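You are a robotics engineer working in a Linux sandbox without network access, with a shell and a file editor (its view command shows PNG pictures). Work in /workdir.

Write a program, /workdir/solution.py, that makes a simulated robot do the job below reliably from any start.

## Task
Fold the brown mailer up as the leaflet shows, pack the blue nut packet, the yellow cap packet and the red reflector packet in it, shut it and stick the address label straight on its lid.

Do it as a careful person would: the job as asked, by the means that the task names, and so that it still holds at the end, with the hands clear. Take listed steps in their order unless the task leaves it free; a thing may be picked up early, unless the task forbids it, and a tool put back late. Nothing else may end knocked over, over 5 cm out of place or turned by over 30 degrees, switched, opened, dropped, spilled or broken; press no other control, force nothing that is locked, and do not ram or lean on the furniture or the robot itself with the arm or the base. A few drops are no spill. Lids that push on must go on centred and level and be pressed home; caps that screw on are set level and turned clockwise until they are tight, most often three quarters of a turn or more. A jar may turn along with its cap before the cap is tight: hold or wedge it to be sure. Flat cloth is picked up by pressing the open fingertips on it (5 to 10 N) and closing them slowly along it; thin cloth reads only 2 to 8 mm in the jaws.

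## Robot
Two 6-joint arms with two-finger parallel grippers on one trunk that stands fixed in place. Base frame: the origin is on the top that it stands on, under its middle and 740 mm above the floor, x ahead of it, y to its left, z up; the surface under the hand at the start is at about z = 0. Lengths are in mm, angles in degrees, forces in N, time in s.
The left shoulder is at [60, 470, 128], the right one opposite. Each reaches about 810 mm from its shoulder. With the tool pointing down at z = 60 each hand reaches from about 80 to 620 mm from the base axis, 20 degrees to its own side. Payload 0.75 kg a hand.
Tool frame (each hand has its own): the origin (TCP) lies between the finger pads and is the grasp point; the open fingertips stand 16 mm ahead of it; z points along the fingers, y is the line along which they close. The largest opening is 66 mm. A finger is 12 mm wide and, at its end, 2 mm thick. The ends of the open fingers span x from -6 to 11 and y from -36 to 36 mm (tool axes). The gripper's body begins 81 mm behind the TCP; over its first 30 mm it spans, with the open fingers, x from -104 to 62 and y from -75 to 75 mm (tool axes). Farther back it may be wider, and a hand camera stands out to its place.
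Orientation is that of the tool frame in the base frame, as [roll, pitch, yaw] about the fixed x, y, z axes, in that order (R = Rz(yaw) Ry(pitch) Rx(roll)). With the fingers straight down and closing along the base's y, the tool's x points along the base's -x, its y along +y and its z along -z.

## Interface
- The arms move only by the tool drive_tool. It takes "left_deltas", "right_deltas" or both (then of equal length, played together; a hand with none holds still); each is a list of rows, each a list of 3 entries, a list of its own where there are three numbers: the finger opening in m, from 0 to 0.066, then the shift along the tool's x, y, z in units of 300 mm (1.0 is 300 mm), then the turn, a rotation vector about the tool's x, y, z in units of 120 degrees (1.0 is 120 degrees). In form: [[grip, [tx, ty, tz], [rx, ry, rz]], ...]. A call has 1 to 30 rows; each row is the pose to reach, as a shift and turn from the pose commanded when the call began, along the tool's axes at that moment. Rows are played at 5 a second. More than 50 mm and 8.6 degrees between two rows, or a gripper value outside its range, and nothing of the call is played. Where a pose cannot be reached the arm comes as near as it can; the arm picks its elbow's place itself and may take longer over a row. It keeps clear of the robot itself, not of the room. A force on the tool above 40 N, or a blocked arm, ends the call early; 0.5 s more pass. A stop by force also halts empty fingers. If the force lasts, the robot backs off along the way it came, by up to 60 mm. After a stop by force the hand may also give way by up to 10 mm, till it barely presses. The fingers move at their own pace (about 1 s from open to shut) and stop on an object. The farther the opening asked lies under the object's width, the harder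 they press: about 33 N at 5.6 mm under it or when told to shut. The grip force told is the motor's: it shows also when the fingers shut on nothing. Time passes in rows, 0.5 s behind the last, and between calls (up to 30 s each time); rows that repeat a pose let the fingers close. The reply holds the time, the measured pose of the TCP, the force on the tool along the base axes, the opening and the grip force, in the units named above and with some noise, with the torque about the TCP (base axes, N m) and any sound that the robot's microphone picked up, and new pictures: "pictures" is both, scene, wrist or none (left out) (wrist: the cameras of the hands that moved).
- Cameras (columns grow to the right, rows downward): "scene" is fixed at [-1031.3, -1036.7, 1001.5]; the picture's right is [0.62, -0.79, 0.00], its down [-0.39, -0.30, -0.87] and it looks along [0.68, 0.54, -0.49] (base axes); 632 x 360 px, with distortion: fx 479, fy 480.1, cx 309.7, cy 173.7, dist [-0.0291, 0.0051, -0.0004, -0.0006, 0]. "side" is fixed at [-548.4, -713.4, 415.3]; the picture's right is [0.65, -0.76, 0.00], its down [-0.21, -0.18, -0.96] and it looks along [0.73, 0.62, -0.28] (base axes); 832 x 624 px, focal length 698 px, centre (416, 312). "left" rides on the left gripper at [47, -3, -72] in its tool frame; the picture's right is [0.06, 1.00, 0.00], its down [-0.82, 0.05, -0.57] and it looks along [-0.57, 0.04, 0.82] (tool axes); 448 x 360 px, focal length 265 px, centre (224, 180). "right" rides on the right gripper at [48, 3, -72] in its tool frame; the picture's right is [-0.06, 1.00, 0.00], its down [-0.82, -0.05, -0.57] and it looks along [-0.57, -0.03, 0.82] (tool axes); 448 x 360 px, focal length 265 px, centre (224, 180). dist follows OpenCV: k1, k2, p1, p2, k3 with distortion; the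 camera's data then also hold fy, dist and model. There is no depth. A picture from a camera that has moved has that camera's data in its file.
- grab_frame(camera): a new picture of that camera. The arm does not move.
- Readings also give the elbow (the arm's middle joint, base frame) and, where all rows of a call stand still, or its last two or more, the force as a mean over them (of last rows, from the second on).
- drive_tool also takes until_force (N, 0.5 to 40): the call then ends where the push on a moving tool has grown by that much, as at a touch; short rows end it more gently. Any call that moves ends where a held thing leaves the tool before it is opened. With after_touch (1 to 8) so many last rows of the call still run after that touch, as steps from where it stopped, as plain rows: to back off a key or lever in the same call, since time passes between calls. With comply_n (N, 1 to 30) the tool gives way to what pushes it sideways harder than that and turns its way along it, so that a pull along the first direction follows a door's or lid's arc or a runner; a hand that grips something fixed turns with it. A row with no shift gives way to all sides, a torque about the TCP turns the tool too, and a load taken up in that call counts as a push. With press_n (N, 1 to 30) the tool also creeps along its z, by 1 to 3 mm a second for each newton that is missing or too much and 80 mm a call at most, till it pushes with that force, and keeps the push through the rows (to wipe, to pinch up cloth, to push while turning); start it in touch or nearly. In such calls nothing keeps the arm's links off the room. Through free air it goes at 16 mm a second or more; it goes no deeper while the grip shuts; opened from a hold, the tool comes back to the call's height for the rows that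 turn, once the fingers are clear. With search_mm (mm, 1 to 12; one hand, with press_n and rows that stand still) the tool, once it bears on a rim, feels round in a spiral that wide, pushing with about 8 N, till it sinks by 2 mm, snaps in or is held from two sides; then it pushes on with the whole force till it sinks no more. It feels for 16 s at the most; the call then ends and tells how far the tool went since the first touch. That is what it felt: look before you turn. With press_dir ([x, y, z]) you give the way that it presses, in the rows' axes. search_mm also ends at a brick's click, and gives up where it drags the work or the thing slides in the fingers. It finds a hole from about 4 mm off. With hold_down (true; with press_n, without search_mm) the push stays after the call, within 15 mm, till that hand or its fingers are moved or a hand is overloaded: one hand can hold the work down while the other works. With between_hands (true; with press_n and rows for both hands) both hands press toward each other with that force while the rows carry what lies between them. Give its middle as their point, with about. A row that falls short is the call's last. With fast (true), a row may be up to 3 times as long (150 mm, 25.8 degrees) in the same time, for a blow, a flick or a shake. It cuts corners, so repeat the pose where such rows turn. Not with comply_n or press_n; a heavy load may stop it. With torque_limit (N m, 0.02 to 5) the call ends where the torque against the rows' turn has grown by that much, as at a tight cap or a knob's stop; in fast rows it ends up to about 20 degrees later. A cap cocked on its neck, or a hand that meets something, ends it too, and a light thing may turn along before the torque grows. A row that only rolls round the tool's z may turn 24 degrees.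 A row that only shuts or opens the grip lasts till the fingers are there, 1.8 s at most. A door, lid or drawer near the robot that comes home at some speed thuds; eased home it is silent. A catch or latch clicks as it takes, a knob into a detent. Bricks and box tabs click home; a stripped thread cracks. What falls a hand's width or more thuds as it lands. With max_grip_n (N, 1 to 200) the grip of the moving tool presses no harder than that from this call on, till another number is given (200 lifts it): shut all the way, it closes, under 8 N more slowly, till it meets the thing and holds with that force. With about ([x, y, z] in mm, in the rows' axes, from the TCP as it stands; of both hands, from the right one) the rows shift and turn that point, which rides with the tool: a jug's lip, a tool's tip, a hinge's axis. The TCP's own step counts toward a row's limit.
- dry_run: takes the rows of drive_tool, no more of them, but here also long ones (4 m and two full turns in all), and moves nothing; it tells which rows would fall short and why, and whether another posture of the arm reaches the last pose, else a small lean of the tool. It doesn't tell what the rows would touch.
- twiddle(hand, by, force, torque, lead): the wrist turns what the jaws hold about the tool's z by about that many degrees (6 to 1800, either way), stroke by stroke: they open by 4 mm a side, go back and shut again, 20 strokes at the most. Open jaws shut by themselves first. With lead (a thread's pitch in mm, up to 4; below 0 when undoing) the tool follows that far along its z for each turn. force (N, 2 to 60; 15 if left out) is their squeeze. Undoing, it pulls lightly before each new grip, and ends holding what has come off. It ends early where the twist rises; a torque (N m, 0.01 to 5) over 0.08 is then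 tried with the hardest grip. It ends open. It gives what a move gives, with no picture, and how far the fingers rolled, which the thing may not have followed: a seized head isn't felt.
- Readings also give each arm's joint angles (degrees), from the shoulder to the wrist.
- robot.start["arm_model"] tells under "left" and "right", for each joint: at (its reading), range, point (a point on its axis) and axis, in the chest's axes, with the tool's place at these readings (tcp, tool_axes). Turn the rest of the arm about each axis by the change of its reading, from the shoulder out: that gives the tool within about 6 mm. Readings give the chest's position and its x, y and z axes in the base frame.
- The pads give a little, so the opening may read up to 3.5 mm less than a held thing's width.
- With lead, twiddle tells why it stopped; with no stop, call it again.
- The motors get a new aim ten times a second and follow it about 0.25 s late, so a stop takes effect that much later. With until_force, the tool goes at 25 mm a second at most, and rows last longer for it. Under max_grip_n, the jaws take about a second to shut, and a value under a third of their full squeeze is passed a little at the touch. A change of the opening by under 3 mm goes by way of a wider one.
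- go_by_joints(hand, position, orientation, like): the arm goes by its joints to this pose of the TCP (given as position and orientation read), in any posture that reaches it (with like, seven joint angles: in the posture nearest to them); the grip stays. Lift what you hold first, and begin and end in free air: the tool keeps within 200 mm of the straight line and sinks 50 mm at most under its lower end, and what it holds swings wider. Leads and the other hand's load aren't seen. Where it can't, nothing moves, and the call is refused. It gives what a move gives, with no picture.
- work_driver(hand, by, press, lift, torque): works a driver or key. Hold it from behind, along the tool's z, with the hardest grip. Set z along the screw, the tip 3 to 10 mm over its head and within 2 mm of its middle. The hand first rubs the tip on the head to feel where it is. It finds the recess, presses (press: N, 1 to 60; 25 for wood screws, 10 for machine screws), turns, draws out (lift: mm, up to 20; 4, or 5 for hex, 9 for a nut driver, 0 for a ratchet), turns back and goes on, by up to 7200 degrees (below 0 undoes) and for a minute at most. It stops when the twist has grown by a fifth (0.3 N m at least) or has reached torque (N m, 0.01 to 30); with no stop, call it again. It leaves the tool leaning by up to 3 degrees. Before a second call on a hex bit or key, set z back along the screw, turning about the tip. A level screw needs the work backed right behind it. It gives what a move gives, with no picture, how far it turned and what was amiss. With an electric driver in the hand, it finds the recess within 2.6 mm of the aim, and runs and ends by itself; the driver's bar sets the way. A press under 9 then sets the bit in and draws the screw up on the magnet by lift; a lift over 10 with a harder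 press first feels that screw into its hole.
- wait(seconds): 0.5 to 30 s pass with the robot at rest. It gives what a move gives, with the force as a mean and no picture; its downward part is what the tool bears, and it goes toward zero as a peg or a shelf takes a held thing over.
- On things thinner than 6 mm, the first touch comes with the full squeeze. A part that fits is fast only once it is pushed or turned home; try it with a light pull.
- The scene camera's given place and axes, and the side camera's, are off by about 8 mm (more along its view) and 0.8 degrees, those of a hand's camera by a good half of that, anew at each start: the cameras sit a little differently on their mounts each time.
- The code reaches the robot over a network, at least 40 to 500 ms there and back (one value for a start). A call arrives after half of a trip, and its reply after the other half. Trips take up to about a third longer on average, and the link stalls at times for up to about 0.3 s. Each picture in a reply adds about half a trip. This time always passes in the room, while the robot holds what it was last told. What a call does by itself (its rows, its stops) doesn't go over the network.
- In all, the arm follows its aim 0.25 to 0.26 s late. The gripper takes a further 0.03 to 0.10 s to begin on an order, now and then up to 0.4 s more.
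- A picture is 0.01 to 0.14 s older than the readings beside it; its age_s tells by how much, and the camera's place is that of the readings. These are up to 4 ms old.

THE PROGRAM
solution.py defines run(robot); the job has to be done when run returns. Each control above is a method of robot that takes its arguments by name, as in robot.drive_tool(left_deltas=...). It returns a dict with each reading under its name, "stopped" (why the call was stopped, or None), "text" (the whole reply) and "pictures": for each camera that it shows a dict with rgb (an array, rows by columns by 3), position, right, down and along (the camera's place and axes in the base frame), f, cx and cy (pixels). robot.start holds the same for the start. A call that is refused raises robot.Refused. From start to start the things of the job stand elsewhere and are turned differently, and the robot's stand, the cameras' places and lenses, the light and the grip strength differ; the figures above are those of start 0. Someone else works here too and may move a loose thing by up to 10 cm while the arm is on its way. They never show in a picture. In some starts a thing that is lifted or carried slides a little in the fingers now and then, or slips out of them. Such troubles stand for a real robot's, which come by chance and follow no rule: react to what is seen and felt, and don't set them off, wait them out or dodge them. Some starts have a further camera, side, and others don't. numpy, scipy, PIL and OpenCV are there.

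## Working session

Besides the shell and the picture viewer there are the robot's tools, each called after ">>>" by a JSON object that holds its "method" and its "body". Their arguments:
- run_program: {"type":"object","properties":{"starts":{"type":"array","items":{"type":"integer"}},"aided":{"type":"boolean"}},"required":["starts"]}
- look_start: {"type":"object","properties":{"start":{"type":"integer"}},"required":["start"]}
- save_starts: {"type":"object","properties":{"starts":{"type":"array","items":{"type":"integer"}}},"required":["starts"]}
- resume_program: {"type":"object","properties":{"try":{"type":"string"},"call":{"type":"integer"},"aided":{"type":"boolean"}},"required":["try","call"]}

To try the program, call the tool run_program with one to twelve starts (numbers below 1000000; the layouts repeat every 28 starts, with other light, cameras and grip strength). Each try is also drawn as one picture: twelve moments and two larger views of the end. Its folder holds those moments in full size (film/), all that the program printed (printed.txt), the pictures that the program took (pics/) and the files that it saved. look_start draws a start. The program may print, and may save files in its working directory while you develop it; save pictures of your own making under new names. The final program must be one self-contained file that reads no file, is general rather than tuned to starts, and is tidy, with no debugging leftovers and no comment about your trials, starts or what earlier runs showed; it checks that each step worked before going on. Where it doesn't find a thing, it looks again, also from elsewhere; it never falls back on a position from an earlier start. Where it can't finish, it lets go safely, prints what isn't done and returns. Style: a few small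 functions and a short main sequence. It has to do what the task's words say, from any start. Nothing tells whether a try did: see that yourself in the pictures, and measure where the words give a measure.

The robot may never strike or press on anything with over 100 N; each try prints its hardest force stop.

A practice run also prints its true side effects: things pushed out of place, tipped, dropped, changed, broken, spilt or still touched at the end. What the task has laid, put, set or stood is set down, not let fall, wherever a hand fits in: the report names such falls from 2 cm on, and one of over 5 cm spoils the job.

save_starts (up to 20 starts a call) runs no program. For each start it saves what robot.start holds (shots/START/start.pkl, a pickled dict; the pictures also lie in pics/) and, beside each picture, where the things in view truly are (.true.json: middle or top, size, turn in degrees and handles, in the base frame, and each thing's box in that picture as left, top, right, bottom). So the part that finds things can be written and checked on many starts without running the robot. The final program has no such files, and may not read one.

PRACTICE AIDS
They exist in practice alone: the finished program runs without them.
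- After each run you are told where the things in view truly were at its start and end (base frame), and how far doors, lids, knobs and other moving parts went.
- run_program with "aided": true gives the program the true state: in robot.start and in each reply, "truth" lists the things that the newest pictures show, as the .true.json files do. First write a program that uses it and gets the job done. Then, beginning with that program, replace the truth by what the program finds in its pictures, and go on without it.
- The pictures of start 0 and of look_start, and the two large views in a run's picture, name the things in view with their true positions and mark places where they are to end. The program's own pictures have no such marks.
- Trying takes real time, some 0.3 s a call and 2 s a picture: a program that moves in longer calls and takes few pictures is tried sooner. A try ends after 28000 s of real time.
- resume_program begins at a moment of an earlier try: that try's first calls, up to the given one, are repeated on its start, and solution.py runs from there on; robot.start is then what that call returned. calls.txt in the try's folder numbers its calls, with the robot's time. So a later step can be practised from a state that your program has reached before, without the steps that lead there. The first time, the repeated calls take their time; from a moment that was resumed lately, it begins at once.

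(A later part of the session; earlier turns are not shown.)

View /workdir/pics/m.png

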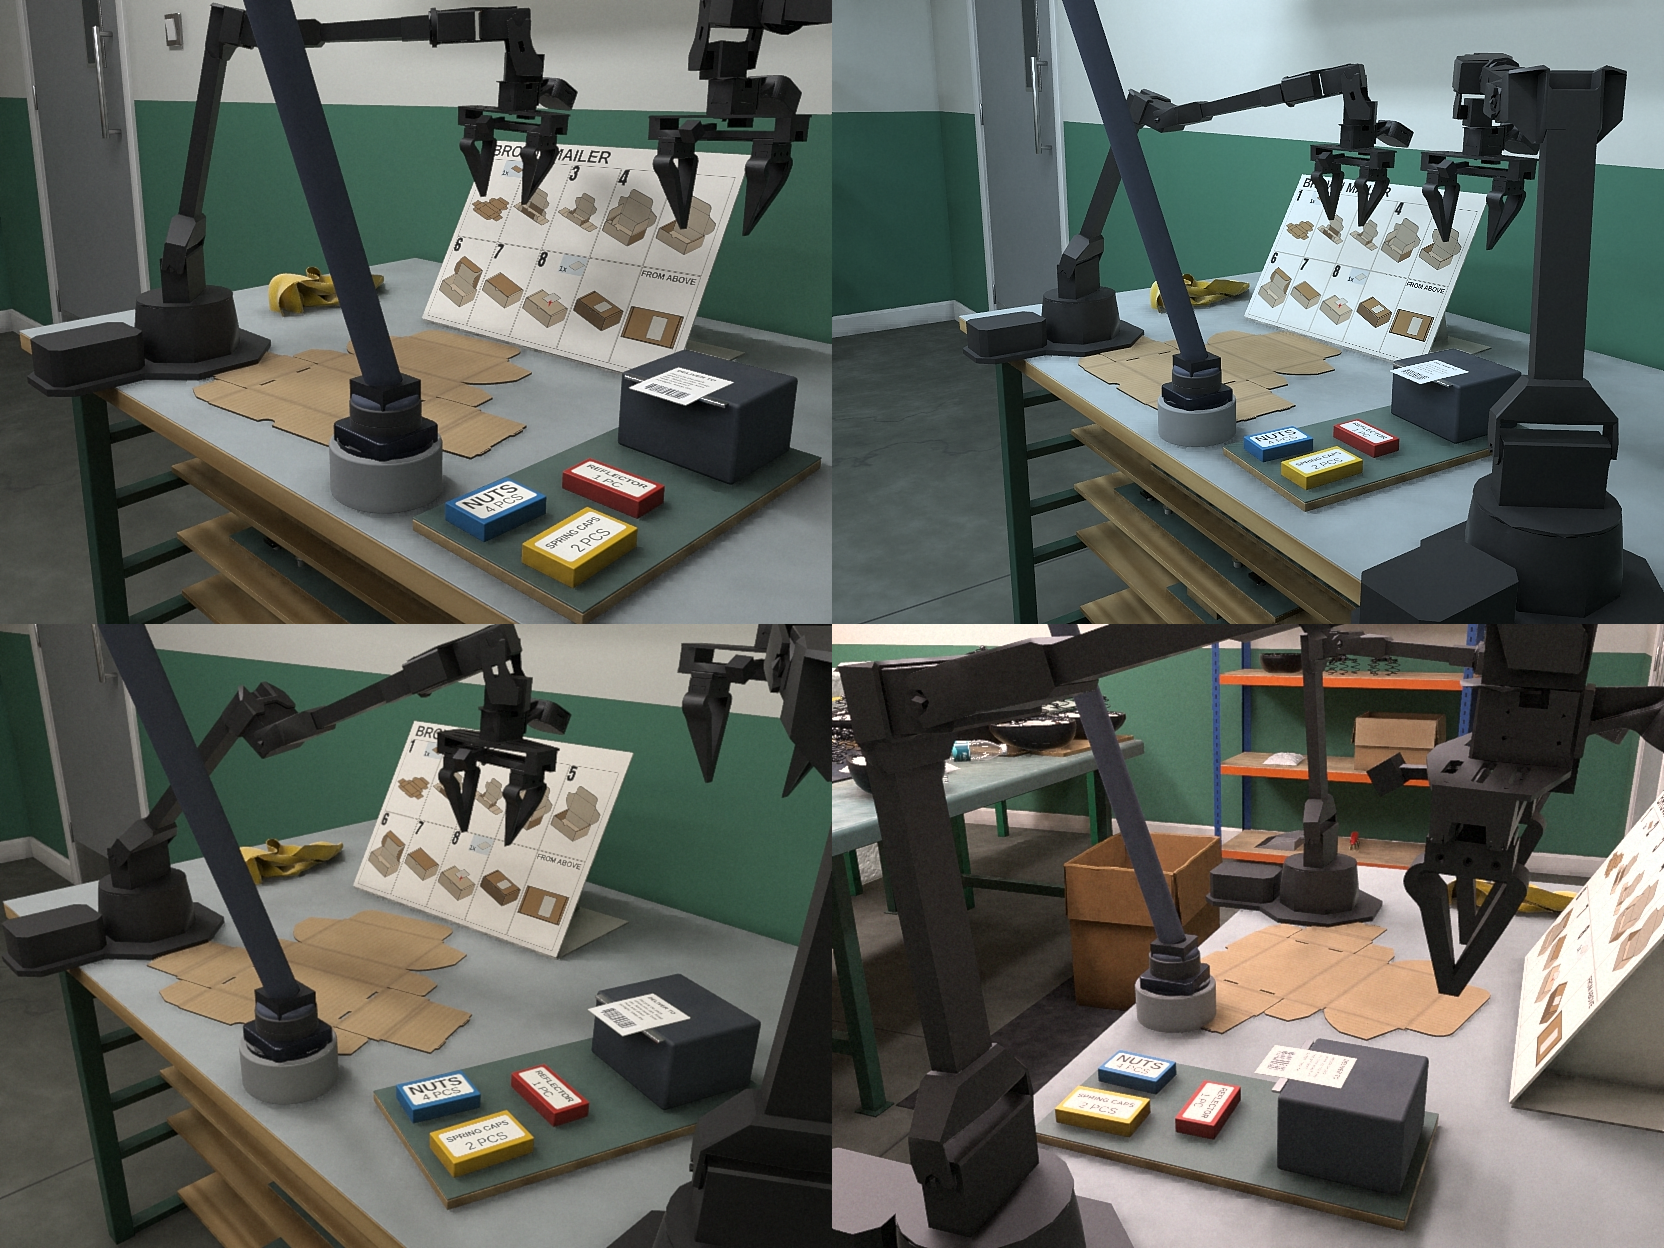

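```bash
cd /workdir; cat > parts.py <<'E'
import json,pickle,numpy as np,collections
acc=collections.defaultdict(list)
for s in range(28):
    th={}
    for c in ['scene','side','left','right']:
        for t in json.load(open(f'shots/{s}/pics/000_{c}.true.json'))['things']: th[t['name']]=t
    m=th['brown mailer']; a=np.radians(m['yaw']+90); R=np.array([[np.cos(a),-np.sin(a),0],[np.sin(a),np.cos(a),0],[0,0,1]])
    c=np.array(m['centre']);c[2]=0
    for n,t in th.items():
        if 'brown' in n:
            for k in ['centre','pivot','top']:
                if k in t: acc[n,k].append(R.T@(np.array(t[k])-c))
            if 'handles' in t: acc[n,'h'].append(R.T@(np.array(t['handles'][0])-c))
            if 'axis' in t: acc[n,'axis'].append(R.T@(np.array(t['axis'])))
    if 'spares board' in th: print(s,th['spares board'])
    if 'yellow cloth' in th: print(s,th['yellow cloth'])
for k in sorted(acc): print(k,len(acc[k]),np.mean(acc[k],0).round(1),np.std(acc[k],0).round(1))
E
python3 parts.py
python3 -c "
from PIL import Image
ims=[Image.open(f'shots/{s}/pics/000_side.png') for s in [9,10,11,25]]
W=Image.new('RGB',(832*2,624*2))
for i,m in enumerate(ims): W.paste(m,((i%2)*832,(i//2)*624))
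W.save('pics/m.png')
ims=[Image.open(f'shots/{s}/pics/000_scene.png') for s in range(12)]
W=Image.new('RGB',(632*3,360*4))
for i,m in enumerate(ims): W.paste(m.resize((632,360)),((i%3)*632,(i//3)*360))
W.save('pics/m2.png')
"
```

```text
1 {'name': 'spares board', 'centre': [143.0, -161.0, 6.0], 'size': [170.0, 360.0, 12.0], 'yaw': -91.0, 'tilt': 0, 'foot_top_z': [0.0, 12.0], 'box': [91, 0, 262, 57]}
2 {'name': 'spares board', 'centre': [160.0, -175.0, 6.0], 'size': [170.0, 360.0, 12.0], 'yaw': -94.0, 'tilt': 0, 'foot_top_z': [0.0, 12.0], 'box': [262, 0, 287, 82]}
3 {'name': 'spares board', 'centre': [183.0, -226.0, 6.0], 'size': [170.0, 360.0, 12.0], 'yaw': -108.0, 'tilt': 0, 'foot_top_z': [0.0, 12.0], 'box': [177, 0, 338, 78]}
4 {'name': 'yellow cloth', 'centre': [376.0, 582.0, 18.0], 'corners': [[272.0, 598.0, 1.0], [260.0, 544.0, 1.0], [523.0, 609.0, 1.0], [494.0, 677.0, 1.0]], 'top_z': 57.0, 'own_corners': [[260.0, 544.0, 1.0], [351.0, 577.0, 1.0], [494.0, 677.0, 1.0], [386.0, 536.0, 55.0]], 'lies_open': 0.21}
5 {'name': 'spares board', 'centre': [151.0, -176.0, 6.0], 'size': [170.0, 360.0, 12.0], 'yaw': -89.0, 'tilt': 0, 'foot_top_z': [0.0, 12.0]}
7 {'name': 'spares board', 'centre': [165.0, -200.0, 6.0], 'size': [170.0, 360.0, 12.0], 'yaw': -84.0, 'tilt': 0, 'foot_top_z': [0.0, 12.0], 'box': [271, 0, 307, 50]}
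8 {'name': 'spares board', 'centre': [155.0, -238.0, 6.0], 'size': [170.0, 360.0, 12.0], 'yaw': -103.0, 'tilt': 0, 'foot_top_z': [0.0, 12.0], 'box': [250, 0, 392, 122]}
8 {'name': 'yellow cloth', 'centre': [376.0, 582.0, 18.0], 'corners': [[272.0, 598.0, 1.0], [260.0, 544.0, 1.0], [523.0, 609.0, 1.0], [494.0, 677.0, 1.0]], 'top_z': 57.0, 'own_corners': [[260.0, 544.0, 1.0], [351.0, 577.0, 1.0], [494.0, 677.0, 1.0], [386.0, 536.0, 55.0]], 'lies_open': 0.21}
9 {'name': 'spares board', 'centre': [182.0, -159.0, 6.0], 'size': [170.0, 360.0, 12.0], 'yaw': -91.0, 'tilt': 0, 'foot_top_z': [0.0, 12.0], 'box': [182, 0, 207, 54]}
10 {'name': 'spares board', 'centre': [177.0, -164.0, 6.0], 'size': [170.0, 360.0, 12.0], 'yaw': -87.0, 'tilt': 0, 'foot_top_z': [0.0, 12.0], 'box': [91, 0, 259, 124]}
11 {'name': 'spares board', 'centre': [175.0, -220.0, 6.0], 'size': [170.0, 360.0, 12.0], 'yaw': -95.0, 'tilt': 0, 'foot_top_z': [0.0, 12.0], 'box': [180, 0, 310, 94]}
11 {'name': 'yellow cloth', 'centre': [376.0, 582.0, 18.0], 'corners': [[272.0, 598.0, 1.0], [260.0, 544.0, 1.0], [523.0, 609.0, 1.0], [494.0, 676.0, 1.0]], 'top_z': 57.0, 'own_corners': [[260.0, 544.0, 1.0], [351.0, 577.0, 1.0], [494.0, 676.0, 1.0], [387.0, 536.0, 55.0]], 'lies_open': 0.21}
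12 {'name': 'spares board', 'centre': [152.0, -183.0, 6.0], 'size': [170.0, 360.0, 12.0], 'yaw': -90.0, 'tilt': 0, 'foot_top_z': [0.0, 12.0], 'box': [243, 0, 441, 9]}
13 {'name': 'spares board', 'centre': [140.0, -175.0, 6.0], 'size': [170.0, 360.0, 12.0], 'yaw': -88.0, 'tilt': 0, 'foot_top_z': [0.0, 12.0], 'box': [171, 0, 361, 32]}
14 {'name': 'spares board', 'centre': [145.0, -204.0, 6.0], 'size': [170.0, 360.0, 12.0], 'yaw': -96.0, 'tilt': 0, 'foot_top_z': [0.0, 12.0], 'box': [231, 0, 255, 81]}
15 {'name': 'spares board', 'centre': [139.0, -207.0, 6.0], 'size': [170.0, 360.0, 12.0], 'yaw': -86.0, 'tilt': 0, 'foot_top_z': [0.0, 12.0], 'box': [169, 0, 318, 89]}
17 {'name': 'spares board', 'centre': [161.0, -205.0, 6.0], 'size': [170.0, 360.0, 12.0], 'yaw': -92.0, 'tilt': 0, 'foot_top_z': [0.0, 12.0], 'box': [186, 0, 350, 46]}
19 {'name': 'spares board', 'centre': [148.0, -184.0, 6.0], 'size': [170.0, 360.0, 12.0], 'yaw': -100.0, 'tilt': 0, 'foot_top_z': [0.0, 12.0], 'box': [170, 0, 328, 93]}
20 {'name': 'spares board', 'centre': [162.0, -181.0, 6.0], 'size': [170.0, 360.0, 12.0], 'yaw': -101.0, 'tilt': 0, 'foot_top_z': [0.0, 12.0], 'box': [124, 0, 291, 101]}
21 {'name': 'spares board', 'centre': [165.0, -158.0, 6.0], 'size': [170.0, 360.0, 12.0], 'yaw': -91.0, 'tilt': 0, 'foot_top_z': [0.0, 12.0], 'box': [179, 0, 368, 40]}
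22 {'name': 'spares board', 'centre': [170.0, -200.0, 6.0], 'size': [170.0, 360.0, 12.0], 'yaw': -91.0, 'tilt': 0, 'foot_top_z': [0.0, 12.0], 'box': [214, 0, 237, 65]}
23 {'name': 'spares board', 'centre': [145.0, -215.0, 6.0], 'size': [170.0, 360.0, 12.0], 'yaw': -93.0, 'tilt': 0, 'foot_top_z': [0.0, 12.0]}
24 {'name': 'spares board', 'centre': [147.0, -162.0, 6.0], 'size': [170.0, 360.0, 12.0], 'yaw': -90.0, 'tilt': 0, 'foot_top_z': [0.0, 12.0], 'box': [178, 0, 369, 41]}
25 {'name': 'spares board', 'centre': [162.0, -174.0, 6.0], 'size': [170.0, 360.0, 12.0], 'yaw': -89.0, 'tilt': 0, 'foot_top_z': [0.0, 12.0], 'box': [222, 0, 255, 50]}
26 {'name': 'spares board', 'centre': [152.0, -221.0, 6.0], 'size': [170.0, 360.0, 12.0], 'yaw': -92.0, 'tilt': 0, 'foot_top_z': [0.0, 12.0], 'box': [186, 0, 210, 72]}
27 {'name': 'spares board', 'centre': [139.0, -234.0, 6.0], 'size': [170.0, 360.0, 12.0], 'yaw': -95.0, 'tilt': 0, 'foot_top_z': [0.0, 12.0]}
27 {'name': 'yellow cloth', 'centre': [376.0, 582.0, 18.0], 'corners': [[272.0, 598.0, 1.0], [260.0, 544.0, 1.0], [523.0, 609.0, 1.0], [494.0, 677.0, 1.0]], 'top_z': 57.0, 'own_corners': [[260.0, 544.0, 1.0], [351.0, 577.0, 1.0], [494.0, 677.0, 1.0], [386.0, 536.0, 55.0]], 'lies_open': 0.21}
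('brown mailer', 'centre') 28 [0. 0. 2.] [0. 0. 0.]
('brown mailer back wall', 'axis') 23 [ 0. -1.  0.] [0. 0. 0.]
('brown mailer back wall', 'centre') 23 [86.1  0.1  2. ] [0.3 0.5 0. ]
('brown mailer back wall', 'pivot') 23 [56.5  0.1  2. ] [0.3 0.4 0. ]
('brown mailer inside', 'top') 28 [4. 0. 3.] [0.3 0.4 0. ]
('brown mailer left back ear', 'axis') 9 [ 1. -0.  0.] [0. 0. 0.]
('brown mailer left back ear', 'centre') 9 [ 84.7 119.8   2. ] [0.8 0.5 0. ]
('brown mailer left back ear', 'h') 9 [ 80.8 139.4   2. ] [0.7 0.5 0. ]
('brown mailer left back ear', 'pivot') 9 [86.9 94.7  2. ] [0.5 0.5 0. ]
('brown mailer left front ear', 'axis') 1 [ 1. -0.  0.] [0. 0. 0.]
('brown mailer left front ear', 'centre') 1 [-84.4 119.4   2. ] [0. 0. 0.]
('brown mailer left front ear', 'h') 1 [-79.8 139.5   2. ] [0. 0. 0.]
('brown mailer left front ear', 'pivot') 1 [-86.7  94.7   2. ] [0. 0. 0.]
('brown mailer left inner wall', 'axis') 3 [1. 0. 0.] [0. 0. 0.]
('brown mailer left inner wall', 'centre') 3 [ -0.4 192.9   2. ] [0.9 0.4 0. ]
('brown mailer left inner wall', 'h') 3 [ -0.6 213.9   2. ] [1.1 0.3 0. ]
('brown mailer left inner wall', 'pivot') 3 [ -0.4 163.6   2. ] [0.9 0.4 0. ]
('brown mailer left lid wing', 'axis') 19 [1. 0. 0.] [0. 0. 0.]
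('brown mailer left lid wing', 'centre') 19 [171.3 108.7   2. ] [0.7 0.7 0. ]
('brown mailer left lid wing', 'h') 19 [182.8 129.1   2. ] [0.7 0.8 0. ]
('brown mailer left lid wing', 'pivot') 19 [168.8  87.    2. ] [0.6 0.7 0. ]
('brown mailer left outer wall', 'axis') 3 [1. 0. 0.] [0. 0. 0.]
('brown mailer left outer wall', 'centre') 3 [ -0.4 127.7   2. ] [0.8 0.3 0. ]
('brown mailer left outer wall', 'pivot') 3 [-0.2 97.8  2. ] [0.6 0.3 0. ]
('brown mailer left wall top', 'axis') 3 [1. 0. 0.] [0. 0. 0.]
('brown mailer left wall top', 'centre') 3 [ -0.5 160.3   2. ] [0.7 0.3 0. ]
('brown mailer left wall top', 'pivot') 3 [ -0.3 156.6   2. ] [0.8 0.1 0. ]
('brown mailer lid', 'axis') 26 [ 0. -1.  0.] [0. 0. 0.]
('brown mailer lid', 'centre') 26 [170.4   0.    2. ] [0.4 0.8 0. ]
('brown mailer lid', 'pivot') 26 [115.5   0.    2. ] [0.4 0.7 0. ]
('brown mailer right back ear', 'axis') 24 [-1.  0.  0.] [0. 0. 0.]
('brown mailer right back ear', 'centre') 24 [  84.6 -119.8    2. ] [0.6 0.6 0. ]
('brown mailer right back ear', 'h') 24 [  80.6 -139.3    2. ] [0.7 0.5 0. ]
('brown mailer right back ear', 'pivot') 24 [ 86.6 -94.8   2. ] [0.6 0.5 0. ]
('brown mailer right front ear', 'axis') 2 [-1.  0.  0.] [0. 0. 0.]
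('brown mailer right front ear', 'centre') 2 [ -84.4 -119.4    2. ] [0.3 0.5 0. ]
('brown mailer right front ear', 'h') 2 [ -80.9 -138.8    2. ] [0. 0. 0.]
('brown mailer right front ear', 'pivot') 2 [-86.6 -94.7   2. ] [0.1 0.2 0. ]
('brown mailer right inner wall', 'axis') 9 [-1.  0.  0.] [0. 0. 0.]
('brown mailer right inner wall', 'centre') 9 [  -0.5 -193.     2. ] [1.1 0.5 0. ]
('brown mailer right inner wall', 'h') 9 [  -0.6 -214.1    2. ] [1.1 0.5 0. ]
('brown mailer right inner wall', 'pivot') 9 [  -0.3 -163.7    2. ] [0.8 0.3 0. ]
('brown mailer right lid wing', 'axis') 24 [-1.  0.  0.] [0. 0. 0.]
('brown mailer right lid wing', 'centre') 24 [ 171.3 -108.6    2. ] [0.7 0.7 0. ]
('brown mailer right lid wing', 'h') 24 [ 182.8 -129.     2. ] [0.6 0.9 0. ]
('brown mailer right lid wing', 'pivot') 24 [168.7 -87.    2. ] [0.5 0.8 0. ]
('brown mailer right outer wall', 'axis') 17 [-1. -0.  0.] [0. 0. 0.]
('brown mailer right outer wall', 'centre') 17 [  -0.2 -128.     2. ] [0.6 0.5 0. ]
('brown mailer right outer wall', 'pivot') 17 [ -0.1 -98.1   2. ] [0.5 0.5 0. ]
('brown mailer right wall top', 'axis') 10 [-1.  0.  0.] [0. 0. 0.]
('brown mailer right wall top', 'centre') 10 [  -0.3 -160.6    2. ] [0.9 0.3 0. ]
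('brown mailer right wall top', 'pivot') 10 [  -0.4 -157.     2. ] [0.9 0.4 0. ]
('brown mailer tuck flap', 'axis') 24 [ 0. -1.  0.] [0. 0. 0.]
('brown mailer tuck flap', 'centre') 24 [2.512e+02 2.000e-01 2.000e+00] [0.4 1.1 0. ]
('brown mailer tuck flap', 'h') 24 [2.691e+02 2.000e-01 2.000e+00] [0.4 1.1 0. ]
('brown mailer tuck flap', 'pivot') 24 [2.25e+02 1.00e-01 2.00e+00] [0.3 0.9 0. ]
```

View /workdir/pics/m.png

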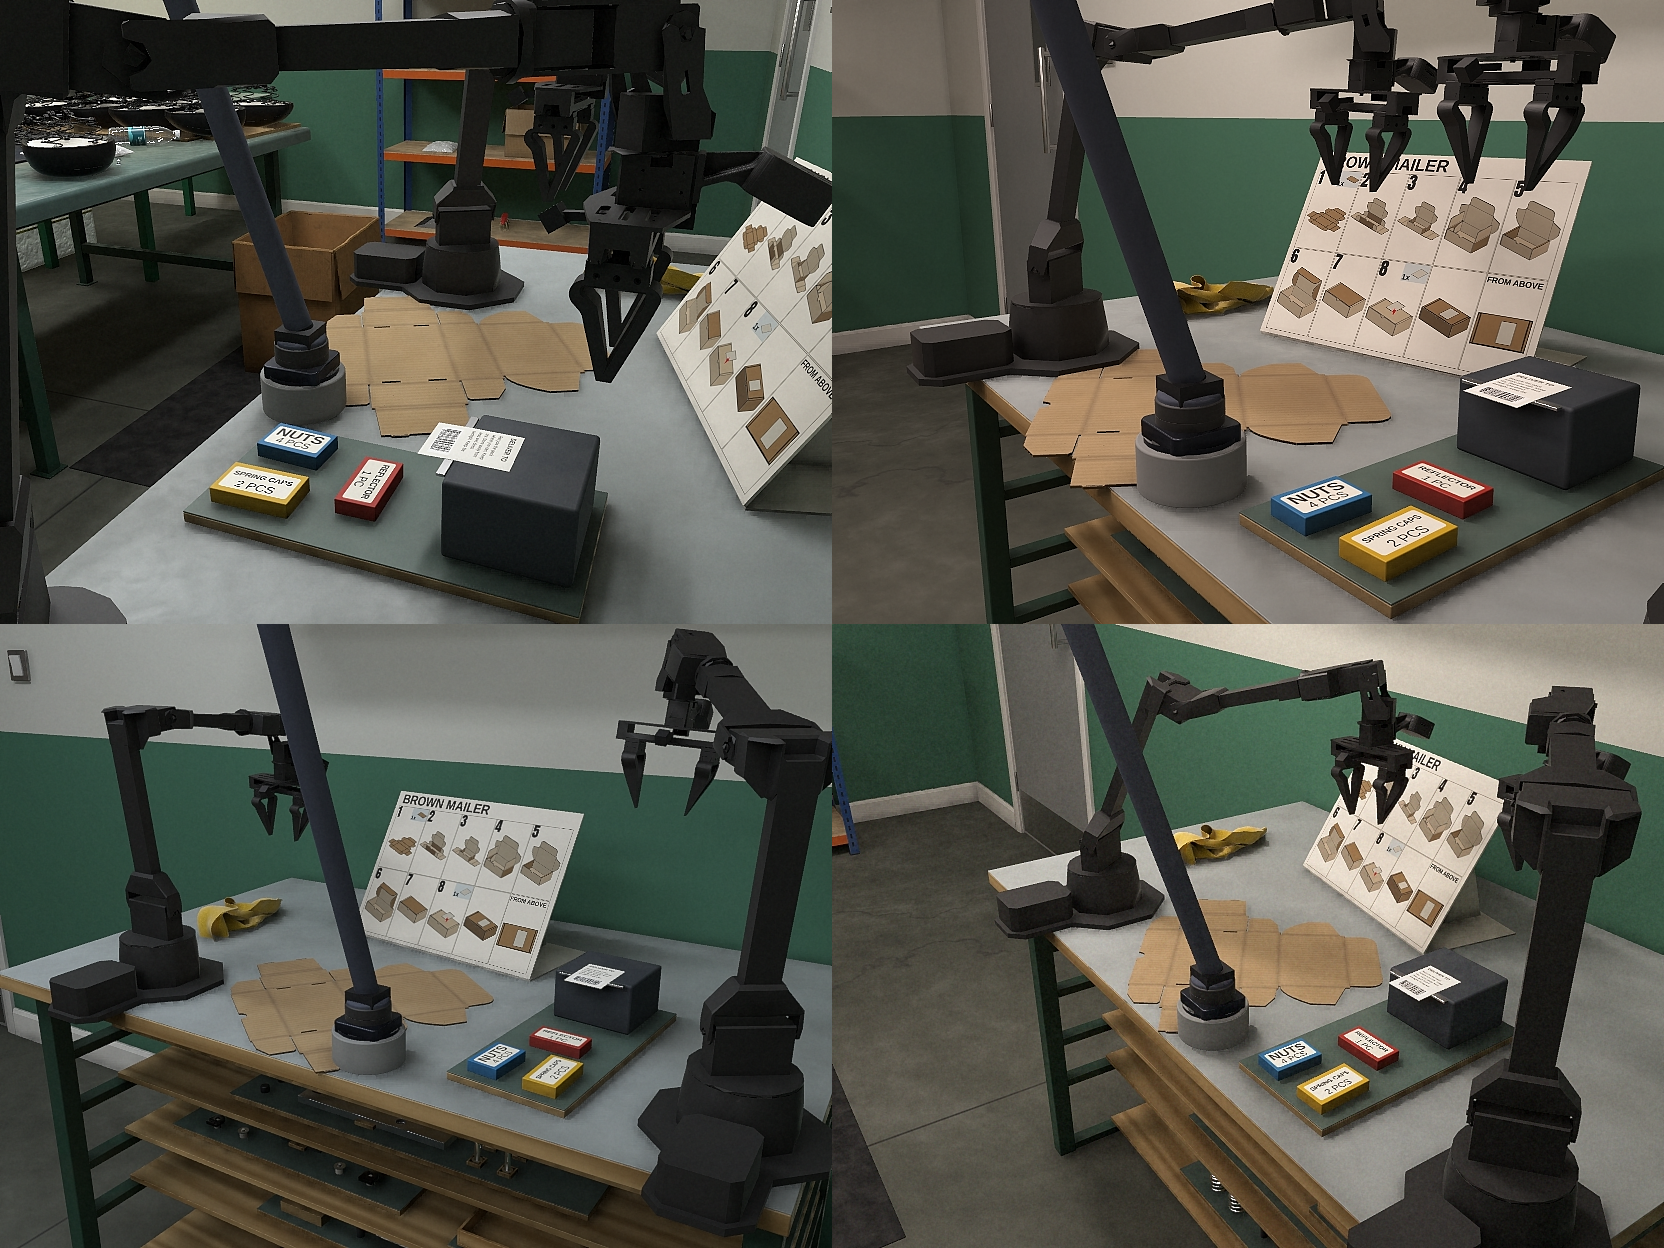

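View /workdir/pics/m2.png

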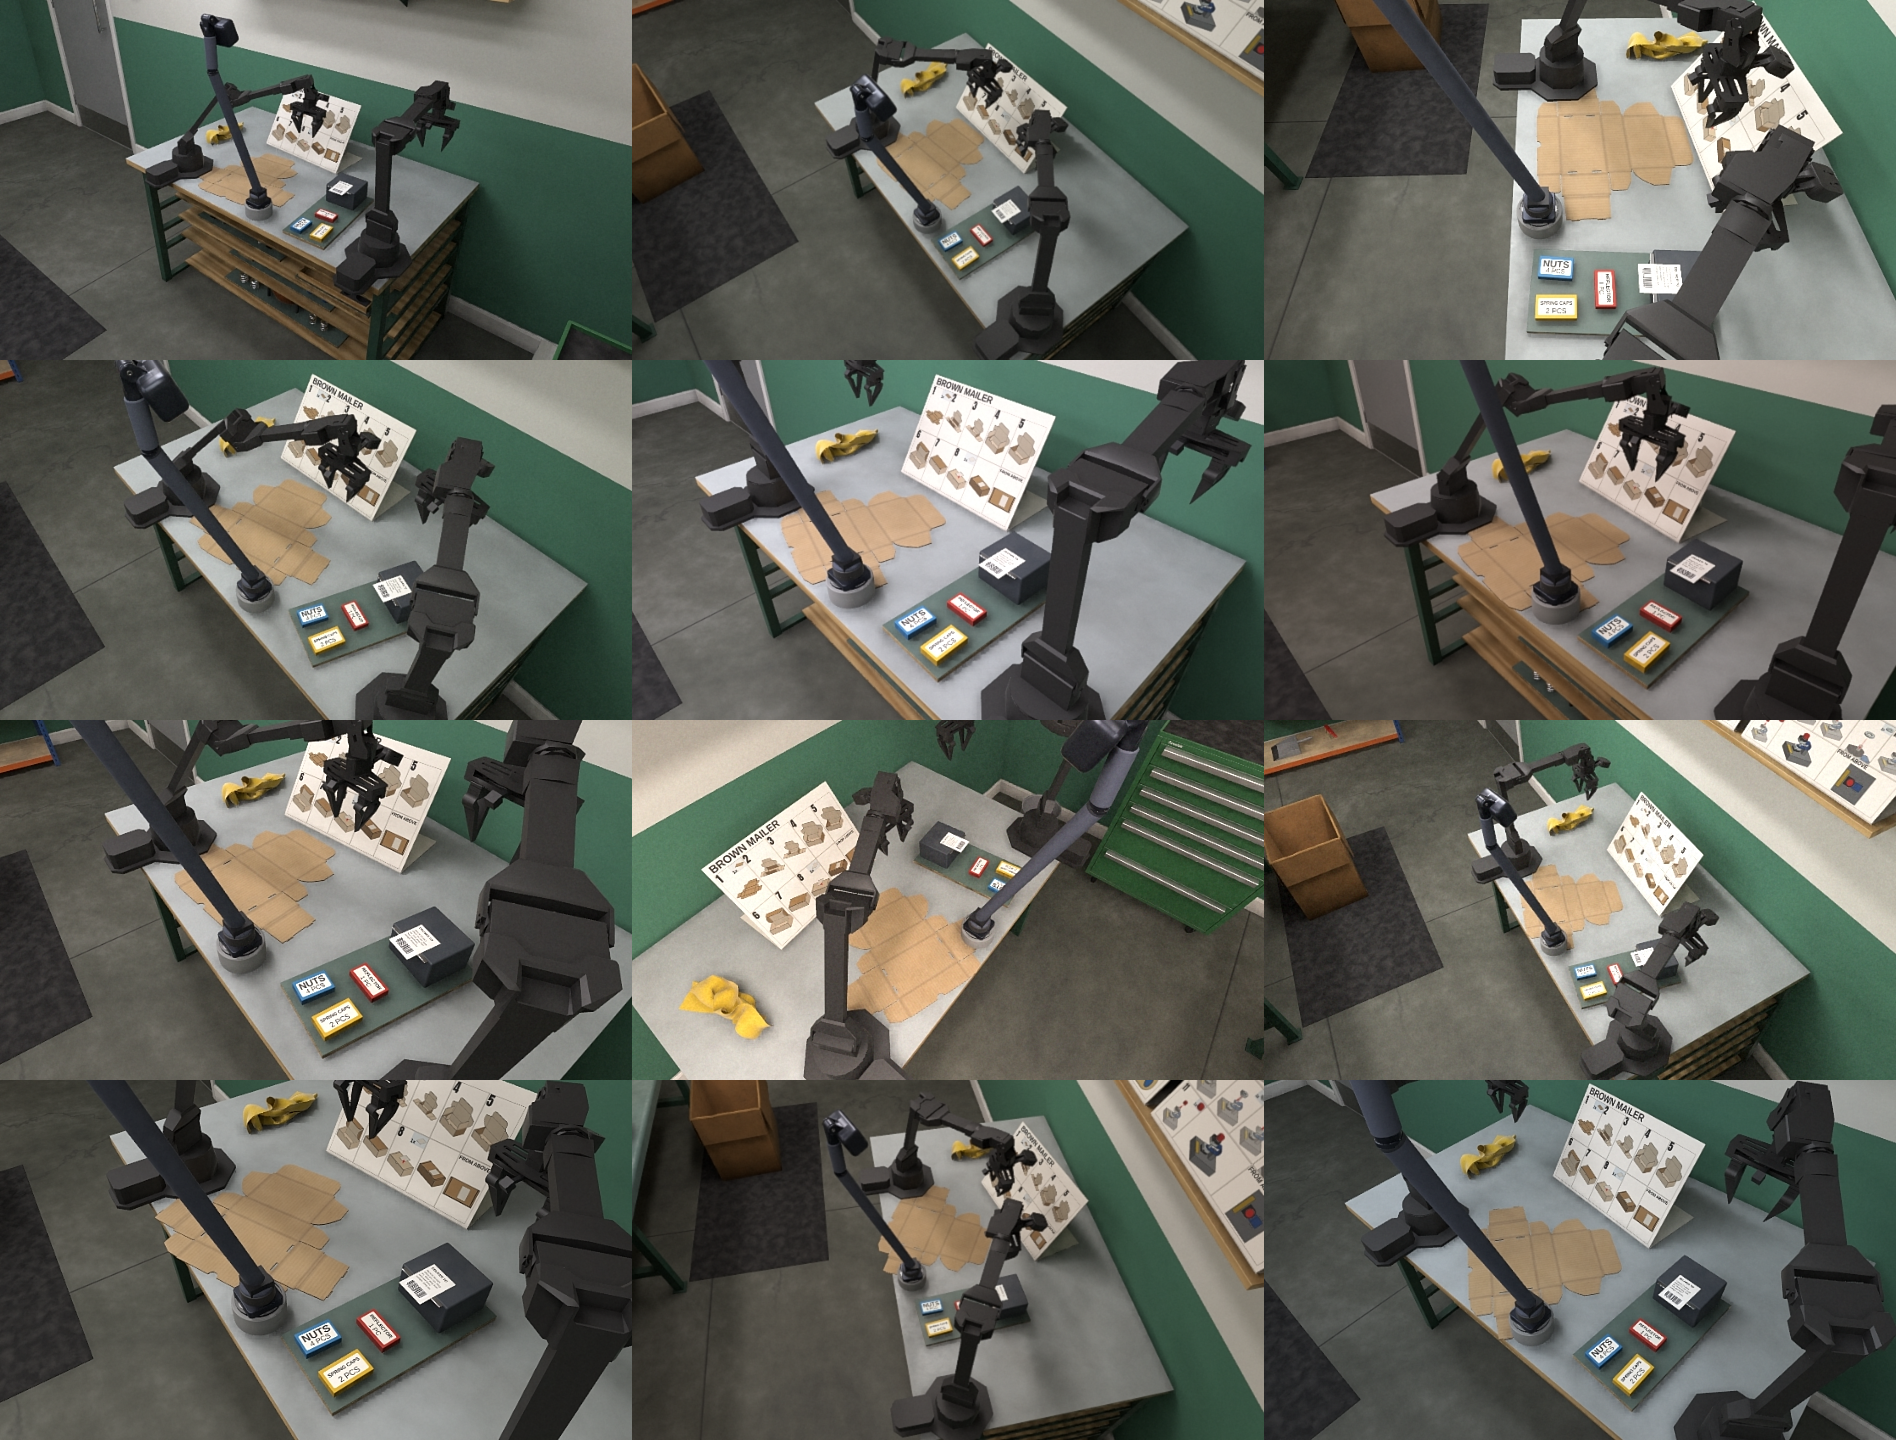

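```bash
mkdir -p /workdir/dev; cd /workdir; cat > dev/lib0.py <<'E'
import numpy as np, cv2, pickle, time
from scipy.spatial.transform import Rotation as Rot

def rpy(o): return Rot.from_euler('xyz', o, degrees=True).as_matrix()
def rot(axis, deg):
    a = {'x': [1, 0, 0], 'y': [0, 1, 0], 'z': [0, 0, 1]}[axis] if isinstance(axis, str) else axis
    a = np.array(a, float)
    return Rot.from_rotvec(a / np.linalg.norm(a) * np.radians(deg)).as_matrix()
DOWN = np.diag([-1., 1., -1.])

class Bot:
    def __init__(s, robot):
        s.r = robot; s.last = robot.start; s.log = [strip(robot.start)]
        s.cmd = {h: s.pose(h) for h in ('left', 'right')}
        s.grip = {h: min(66, s.last[h + '_finger_gap']) for h in ('left', 'right')}
    def pose(s, h):
        return np.array(s.last[h + '_position']), rpy(s.last[h + '_orientation'])
    def rows(s, h, path, step=40, turn=8):
        p0, R0 = s.cmd[h]; g0 = s.grip[h]; out = []
        for p, R, g in path:
            p = p0 if p is None else np.array(p, float); R = R0 if R is None else R; g = g0 if g is None else g
            rv = Rot.from_matrix(R0.T @ R).as_rotvec()
            n = int(max(1, np.ceil(np.linalg.norm(p - p0) / step), np.ceil(np.degrees(np.linalg.norm(rv)) / turn)))
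            for i in range(1, n + 1):
                out.append((p0 + (p - p0) * i / n, R0 @ Rot.from_rotvec(rv * i / n).as_matrix(), g))
            p0, R0, g0 = p, R, g
        return out
    def play(s, rows, pictures='none', **kw):
        n = max(len(v) for v in rows.values())
        for k in range(0, n, 30):
            args = {}
            for h, v in rows.items():
                v = (v + [v[-1]] * n)[k:min(n, k + 30)]
                p0, R0 = s.cmd[h]
                args[h + '_deltas'] = [[g / 1000, list(map(float, R0.T @ (p - p0) / 300)), list(map(float, np.degrees(Rot.from_matrix(R0.T @ R).as_rotvec()) / 120))] for p, R, g in v]
                s.cmd[h] = v[-1][:2]; s.grip[h] = v[-1][2]
            s.last = s.r.drive_tool(pictures=pictures if k + 30 >= n else 'none', **args, **kw)
            s.log.append(strip(s.last))
            if s.last['stopped']:
                print('STOP', s.last['stopped']); break
        return s.last
    def go(s, h, p=None, R=None, g=None, step=40, turn=8, **kw):
        return s.play({h: s.rows(h, [(p, R, g)], step, turn)}, **kw)
    def save(s): pickle.dump(s.log, open('log.pkl', 'wb'))
def strip(d):
    return {k: v for k, v in d.items()}
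E
cat > dev/e1.py <<'E'
def run(robot):
    b = Bot(robot)
    print([m for m in dir(robot) if not m.startswith('_')])
    print(robot.start.keys())
    R = rot('y', -25) @ DOWN
    r = b.go('left', [380, 60, 190], R, pictures='wrist'); print(r['text']); print(r.keys())
    for y, z, x in [(0,220,400),(80,220,400),(160,220,400),(240,220,400),(320,220,400),(320,120,350),(240,120,350),(160,120,350),(80,120,350),(0,120,350)]:
        r = b.go('left', [x, y, z], R, pictures='wrist'); print(b.cmd['left'][0], r['left_position'], r['left_orientation'], r['left_contact_force'])
    R = rot('y', 35) @ DOWN
    for p in [(250,190,230),(120,190,230),(120,100,130),(250,120,130)]:
        r = b.go('left', p, R, pictures='wrist'); print(b.cmd['left'][0], r['left_position'], r['left_orientation'], r['left_contact_force'])
    print(r['text'])
    print(r['truth'])
    b.save()
E
cat dev/lib0.py dev/e1.py > solution.py
```

```text
(no output)
```

>>> {"method": "run_program", "body": {"starts": [0], "aided": true}}

```text
start 0: the program ran to its end; ended at 25 s after 15 calls; force stops 0; side effects: none; picture: runs/003_start0/film.png
truly, at the start (base frame, mm): brown mailer middle [102.0, 191.0, 2.0], turned -83.0 degrees; blue nut packet middle [17.0, -185.0, 20.0], turned 3.0 degrees; brown mailer inside top [106.0, 192.0, 3.0], turned -83.0 degrees; yellow cap packet middle [28.0, -265.0, 20.0], turned 7.0 degrees; red reflector packet middle [120.0, -217.0, 20.0], turned -83.0 degrees; address label middle [217.0, -209.0, 87.0], turned -85.0 degrees; brown mailer right lid wing middle [284.0, 103.0, 2.0], turned to 0.0 degrees (shut 90.0, open 0.0); brown mailer right back ear middle [200.0, 82.0, 2.0], turned to 0.0 degrees (shut 90.0, open 0.0);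 brown mailer right inner wall middle [124.0, -1.0, 2.0], turned to 0.0 degrees (shut 90.0, open 0.0); label feeder middle [260.0, -206.0, 49.0], turned -85.0 degrees; brown mailer right wall top middle [120.0, 31.0, 2.0], turned to 0.0 degrees (shut 90.0, open 0.0); brown mailer right outer wall middle [116.0, 64.0, 2.0], turned to -0.0 degrees (shut 90.0, open 0.0); brown mailer lid middle [271.0, 211.0, 2.0], turned to -0.0 degrees (shut 90.0, open 0.0); mailer leaflet middle [520.0, 153.0, 133.0], turned -94.0 degrees; brown mailer back wall middle [187.0, 201.0, 2.0], turned to -0.0 degrees (shut 90.0, open 0.0); brown mailer tuck flap middle [351.0, 220.0, 2.0], turned to -0.0 degrees (shut 90.0, open 0.0)
truly, at the end (base frame, mm): brown mailer middle [102.0, 191.0, 2.0], turned -83.0 degrees; blue nut packet middle [17.0, -185.0, 20.0], turned 3.0 degrees; brown mailer inside top [106.0, 192.0, 3.0], turned -83.0 degrees; yellow cap packet middle [28.0, -265.0, 20.0], turned 7.0 degrees; red reflector packet middle [120.0, -217.0, 20.0], turned -83.0 degrees; address label middle [217.0, -209.0, 87.0], turned -85.0 degrees; brown mailer right lid wing middle [284.0, 103.0, 2.0], turned to 0.0 degrees (shut 90.0, open 0.0); brown mailer right back ear middle [200.0, 82.0, 2.0], turned to 0.0 degrees (shut 90.0, open 0.0); brown mailer lid middle [271.0, 211.0, 2.0], turned to -0.0 degrees (shut 90.0, open 0.0); brown mailer back wall middle [187.0, 201.0, 2.0], turned to -0.0 degrees (shut 90.0, open 0.0); brown mailer tuck flap middle [351.0, 220.0, 2.0], turned to -0.0 degrees (shut 90.0, open 0.0); brown mailer right outer wall middle [116.0, 64.0, 2.0], turned to -0.0 degrees (shut 90.0, open 0.0); brown mailer right wall top middle [120.0, 31.0, 2.0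], turned to 0.0 degrees (shut 90.0, open 0.0); brown mailer right inner wall middle [124.0, -1.0, 2.0], turned to 0.0 degrees (shut 90.0, open 0.0); brown mailer left lid wing middle [259.0, 319.0, 2.0], turned to 0.0 degrees (shut 90.0, open 0.0); brown mailer left back ear middle [172.0, 320.0, 2.0], turned to 0.0 degrees (shut 90.0, open 0.0)
truly, parts that move: brown mailer right lid wing turns from 90 (shut) to 0 (open) degrees: 0 at the start, 0 to 0 on the way, 0 at the end; brown mailer right back ear turns from 90 (shut) to 0 (open) degrees: 0 at the start, 0 to 0 on the way, 0 at the end; brown mailer right inner wall turns from 90 (shut) to 0 (open) degrees: 0 at the start, 0 to 0 on the way, 0 at the end; brown mailer right wall top turns from 90 (shut) to 0 (open) degrees: 0 at the start, 0 to 0 on the way, 0 at the end; brown mailer right outer wall turns from 90 (shut) to 0 (open) degrees: -0 at the start, -0 to -0 on the way, -0 at the end; brown mailer lid turns from 90 (shut) to 0 (open) degrees: -0 at the start, -0 to -0 on the way, -0 at the end; brown mailer back wall turns from 90 (shut) to 0 (open) degrees: -0 at the start, -0 to -0 on the way, -0 at the end; brown mailer tuck flap turns from 90 (shut) to 0 (open) degrees: -0 at the start, -0 to -0 on the way, -0 at the end
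2.0, 86.0], 'yaw': -83.0}, {'name': 'yellow cap packet', 'centre': [28.0, -265.0, 20.0], 'size': [80.0, 46.0, 16.0], 'yaw': 7.0, 'tilt': 0, 'foot_top_z': [12.0, 28.0]}, {'name': 'red reflector packet', 'centre': [120.0, -217.0, 20.0], 'size': [75.0, 40.0, 16.0], 'yaw': -83.0, 'tilt': 0, 'foot_top_z': [12.0, 28.0]}, {'name': 'address label', 'centre': [217.0, -209.0, 87.0], 'size': [56.0, 80.0, 0.0], 'yaw': -85.0, 'tilt': 0, 'foot_top_z': [86.0, 88.0]}, {'name': 'brown mailer right lid wing', 'centre': [284.0, 103.0, 2.0], 'handles': [[298.0, 84.0, 2.0]], 'moves': 'turns', 'axis': [-0.99, -0.12, 0.0], 'pivot': [279.0, 124.0, 2.0], 'now': 0.0, 'shut_open': [90.0, 0.0]}, {'name': 'brown mailer right back ear', 'centre': [200.0, 82.0, 2.0], 'handles': [[198.0, 62.0, 2.0]], 'moves': 'turns', 'axis': [-0.99, -0.12, 0.0], 'pivot': [199.0, 107.0, 2.0], 'now': 0.0, 'shut_open': [90.0, 0.0]}, {'name': 'brown mailer lid', 'centre': [271.0, 211.0, 2.0], 'moves': 'turns', 'axis': [0.12, -0.99, 0.0], 'pivot': [216.0, 205.0, 2.0], 'now': -0.0, 'shut_open': [90.0, 0.0]}, {'name': 'brown mailer back wall', 'centre': [187.0, 201.0, 2.0], 'moves': 'turns', 'axis': [0.12, -0.99, 0.0], 'pivot': [158.0, 198.0, 2.0], 'now': -0.0, 'shut_open': [90.0, 0.0]}, {'name': 'brown mailer tuck flap', 'centre': [351.0, 220.0, 2.0], 'handles': [[369.0, 223.0, 2.0]], 'moves': 'turns', 'axis': [0.12, -0.99, 0.0], 'pivot': [325.0, 217.0, 2.0], 'now': -0.0, 'shut_open': [90.0, 0.0]}, {'name': 'brown mailer right outer wall', 'centre': [116.0, 64.0, 2.0], 'moves': 'turns', 'axis': [-0.99, -0.12, 0.0], 'pivot': [113.0, 94.0, 2.0], 'now': -0.0, 'shut_open': [90.0, 0.0]}, {'name': 'brown mailer right wall top', 'centre': [120.0, 31.0, 2.0], 'moves': 'turns', 'axis': [-0.99, -0.12, 0.0], 'pivot': [120.0, 35.0, 2.0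], 'now': 0.0, 'shut_open': [90.0, 0.0]}, {'name': 'brown mailer right inner wall', 'centre': [124.0, -1.0, 2.0], 'handles': [[126.0, -22.0, 2.0]], 'moves': 'turns', 'axis': [-0.99, -0.12, 0.0], 'pivot': [121.0, 28.0, 2.0], 'now': 0.0, 'shut_open': [90.0, 0.0]}, {'name': 'brown mailer left lid wing', 'centre': [259.0, 319.0, 2.0], 'handles': [[268.0, 341.0, 2.0]], 'moves': 'turns', 'axis': [0.99, 0.12, 0.0], 'pivot': [259.0, 297.0, 2.0], 'now': 0.0, 'shut_open': [90.0, 0.0]}, {'name': 'brown mailer left back ear', 'centre': [172.0, 320.0, 2.0], 'handles': [[166.0, 339.0, 2.0]], 'moves': 'turns', 'axis': [0.99, 0.12, 0.0], 'pivot': [177.0, 296.0, 2.0], 'now': 0.0, 'shut_open': [90.0, 0.0]}]
```

```bash
cd /workdir; ls runs/003_start0 runs/003_start0/*/ | head -80 | tr '\n' ' '; cut -c1-400 runs/003_start0/printed.txt | head -70; head -5 runs/003_start0/calls.txt | cut -c1-300
```

```text
runs/003_start0: calls.txt film film.png log.pkl pics printed.txt solution.py  runs/003_start0/film/: 00_0s.png 01_0s.png 02_6s.png 03_6s.png 04_12s.png 05_12s.png 06_19s.png 07_19s.png 08_25s.png 09_25s.png 10_25s.png 11_25s.png  runs/003_start0/pics/: 000_left.json 000_left.png 000_right.json 000_right.png 000_scene.json 000_scene.png 000_side.json 000_side.png 001_left.json 001_left.png 002_left.json 002_left.png 003_left.json 003_left.png 004_left.json 004_left.png 006_left.json 006_left.png 007_left.json 007_left.png 008_left.json 008_left.png 009_left.json 009_left.png 011_left.json 011_left.png 012_left.json 012_left.png 013_left.json 013_left.png 014_left.json 014_left.png 016_left.json 016_left.png 017_left.json 017_left.png 018_left.json 018_left.png ['Refused', 'start']
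dict_keys(['stopped', 'text', 'clock', 'left_position', 'left_orientation', 'left_contact_force', 'left_torque', 'left_finger_gap', 'left_gripper_force', 'left_joint angles', 'left_elbow', 'right_position', 'right_orientation', 'right_contact_force', 'right_torque', 'right_finger_gap', 'right_gripper_force', 'right_joint angles', 'right_elbow', 'chest position', 'chest axes', 'truth', 'pictures', 
clock: 1.6
left_position: [377.8, 57.8, 183.0]
left_orientation: [179.1, 24.0, 179.7]
left_contact_force: [1.8, -4.9, 0.8]
left_torque: [0.01, 0.06, -0.01]
left_finger_gap: 66.0
left_gripper_force: 0.0
left_joint angles: [60.3, 24.4, 0.0, 67.8, -21.6, 77.2, 63.0]
left_elbow: [148.1, 315.0, 377.0]
right_position: [374.9, -467.4, 285.2]
right_orientation: [180.0, -0.9, 179.9]
right_contact_force: [-0.9, -0.1, -0.7]
right_torque: [0.03, -0.11, 0.02]
right_finger_gap: 66.0
right_gripper_force: 0.0
right_joint angles: [0.5, -7.0, 0.0, 87.1, 0.0, 100.9, 0.5]
right_elbow: [82.9, -470.2, 433.0]
left joints allow a turn about the tool's z of: [230.0, -110.0]
chest position: [-0.1, 0.2, 127.9]
chest axes: [[1.0, 0.0, 0.0], [0.0, 1.0, 0.0], [0.0, 0.0, 1.0]]
dict_keys(['stopped', 'text', 'clock', 'left_position', 'left_orientation', 'left_contact_force', 'left_torque', 'left_finger_gap', 'left_gripper_force', 'left_joint angles', 'left_elbow', 'right_position', 'right_orientation', 'right_contact_force', 'right_torque', 'right_finger_gap', 'right_gripper_force', 'right_joint angles', 'right_elbow', "left joints allow a turn about the tool's z of", 'ch
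[400.   0. 220.] [398.7, -0.1, 222.3] [-179.9, 24.7, -179.9] [-2.3, 3.7, -1.2]
[400.  80. 220.] [401.8, 77.6, 212.9] [179.2, 24.4, -180.0] [2.2, -4.2, 0.7]
[400. 160. 220.] [399.9, 158.3, 214.7] [179.5, 24.3, -179.8] [3.4, -3.1, 0.3]
[400. 240. 220.] [400.1, 239.6, 216.4] [179.9, 24.3, -179.8] [2.4, -2.9, 1.4]
[400. 320. 220.] [399.2, 321.5, 217.2] [-179.8, 24.3, -179.7] [2.1, -2.1, 1.6]
[350. 320. 120.] [348.5, 318.7, 118.2] [-179.6, 24.4, -179.6] [1.5, -2.2, 1.2]
[350. 240. 120.] [346.1, 242.1, 119.7] [-179.1, 24.8, -179.7] [-1.7, 1.8, 0.2]
[350. 160. 120.] [346.7, 164.7, 121.6] [-179.3, 24.9, -179.9] [-0.8, 3.4, -0.5]
[350.  80. 120.] [349.3, 83.7, 121.7] [-179.6, 25.1, 179.9] [-1.4, 3.0, -0.6]
[350.   0. 120.] [351.4, 4.1, 122.8] [-179.6, 25.0, -179.9] [-2.2, 4.5, -0.7]
[250. 190. 230.] [253.6, 189.6, 227.1] [-179.9, -34.8, -179.8] [2.7, -3.5, -0.2]
[120. 190. 230.] [123.7, 191.6, 228.9] [-179.9, -34.9, 179.8] [2.5, -2.2, 0.7]
[120. 100. 130.] [118.6, 105.9, 132.7] [-180.0, -34.7, -179.9] [-1.7, 2.1, -0.1]
[250. 120. 130.] [249.0, 122.3, 132.9] [-179.4, -34.9, -179.9] [-2.2, 2.6, -0.5]
clock: 24.7
left_position: [249.0, 122.3, 132.9]
left_orientation: [-179.4, -34.9, -179.9]
left_contact_force: [-2.2, 2.6, -0.5]
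left_torque: [-0.09, -0.01, 0.05]
left_finger_gap: 66.0
left_gripper_force: 0.1
left_joint angles: [48.7, 22.9, 0.0, 83.4, 26.2, 97.1, 46.8]
left_elbow: [173.2, 341.0, 381.0]
right_position: [375.1, -467.4, 285.3]
right_orientation: [-179.9, -0.9, 179.9]
right_contact_force: [0.2, 1.0, -0.1]
right_torque: [-0.01, 0.01, -0.03]
right_finger_gap: 66.0
right_gripper_force: 0.0
right_joint angles: [0.5, -6.9, 0.0, 87.0, -0.1, 100.9, 0.5]
right_elbow: [82.9, -470.2, 433.0]
left joints allow a turn about the tool's z of: [220.0, -120.0]
chest position: [-0.1, 0.2, 127.9]
chest axes: [[1.0, 0.0, 0.0], [0.0, 1.0, 0.0], [0.0, 0.0, 1.0]]
[{'name': 'brown mailer', 'centre': [102.0, 191.0, 2.0], 'size': [196.0, 113.0, 3.0], 'yaw': -83.0, 'tilt': 0, 'foot_top_z': [0.0, 3.0]}, {'name': 'blue nut packet', 'centre': [17.0, -185.0, 20.0], 'size': [70.0, 45.0, 16.0], 'yaw': 3.0, 'tilt': 0, 'foot_top_z': [12.0, 28.0]}, {'name': 'brown mailer inside', 'top': [106.0, 192.0, 3.0], 'size': [152.0, 86.0], 'yaw': -83.0}, {'name': 'yellow cap pac
1 1.6 s drive_tool
2 3.1 s drive_tool
3 4.6 s drive_tool
4 6.1 s drive_tool
5 7.5 s drive_tool
```

```bash
cd /workdir; cat > dev/mont.py <<'E'
import sys,glob
from PIL import Image, ImageDraw
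def mont(files,out,cols=3,scale=1.0,rot=False):
    ims=[Image.open(f).convert('RGB') for f in files]
    if rot: ims=[m.rotate(180) for m in ims]
    w=int(max(m.width for m in ims)*scale);h=int(max(m.height for m in ims)*scale)
    W=Image.new('RGB',(w*cols,h*((len(ims)+cols-1)//cols)))
    for i,(m,f) in enumerate(zip(ims,files)):
        m=m.resize((int(m.width*scale),int(m.height*scale)),Image.LANCZOS)
        ImageDraw.Draw(m).text((3,3),f.split('/')[-1][:-4],fill=(255,255,0))
        W.paste(m,((i%cols)*w,(i//cols)*h))
    W.save(out)
if __name__=='__main__':
    a=sys.argv[1:]
    mont(a[3:],'/workdir/pics/m.png',int(a[0]),float(a[1]),a[2]=='r')
E
P=runs/003_start0/pics; python3 dev/mont.py 3 1.4 r $P/007_left.png $P/006_left.png $P/004_left.png $P/003_left.png $P/009_left.png $P/011_left.png $P/012_left.png $P/013_left.png $P/014_left.png
```

```text
(no output)
```

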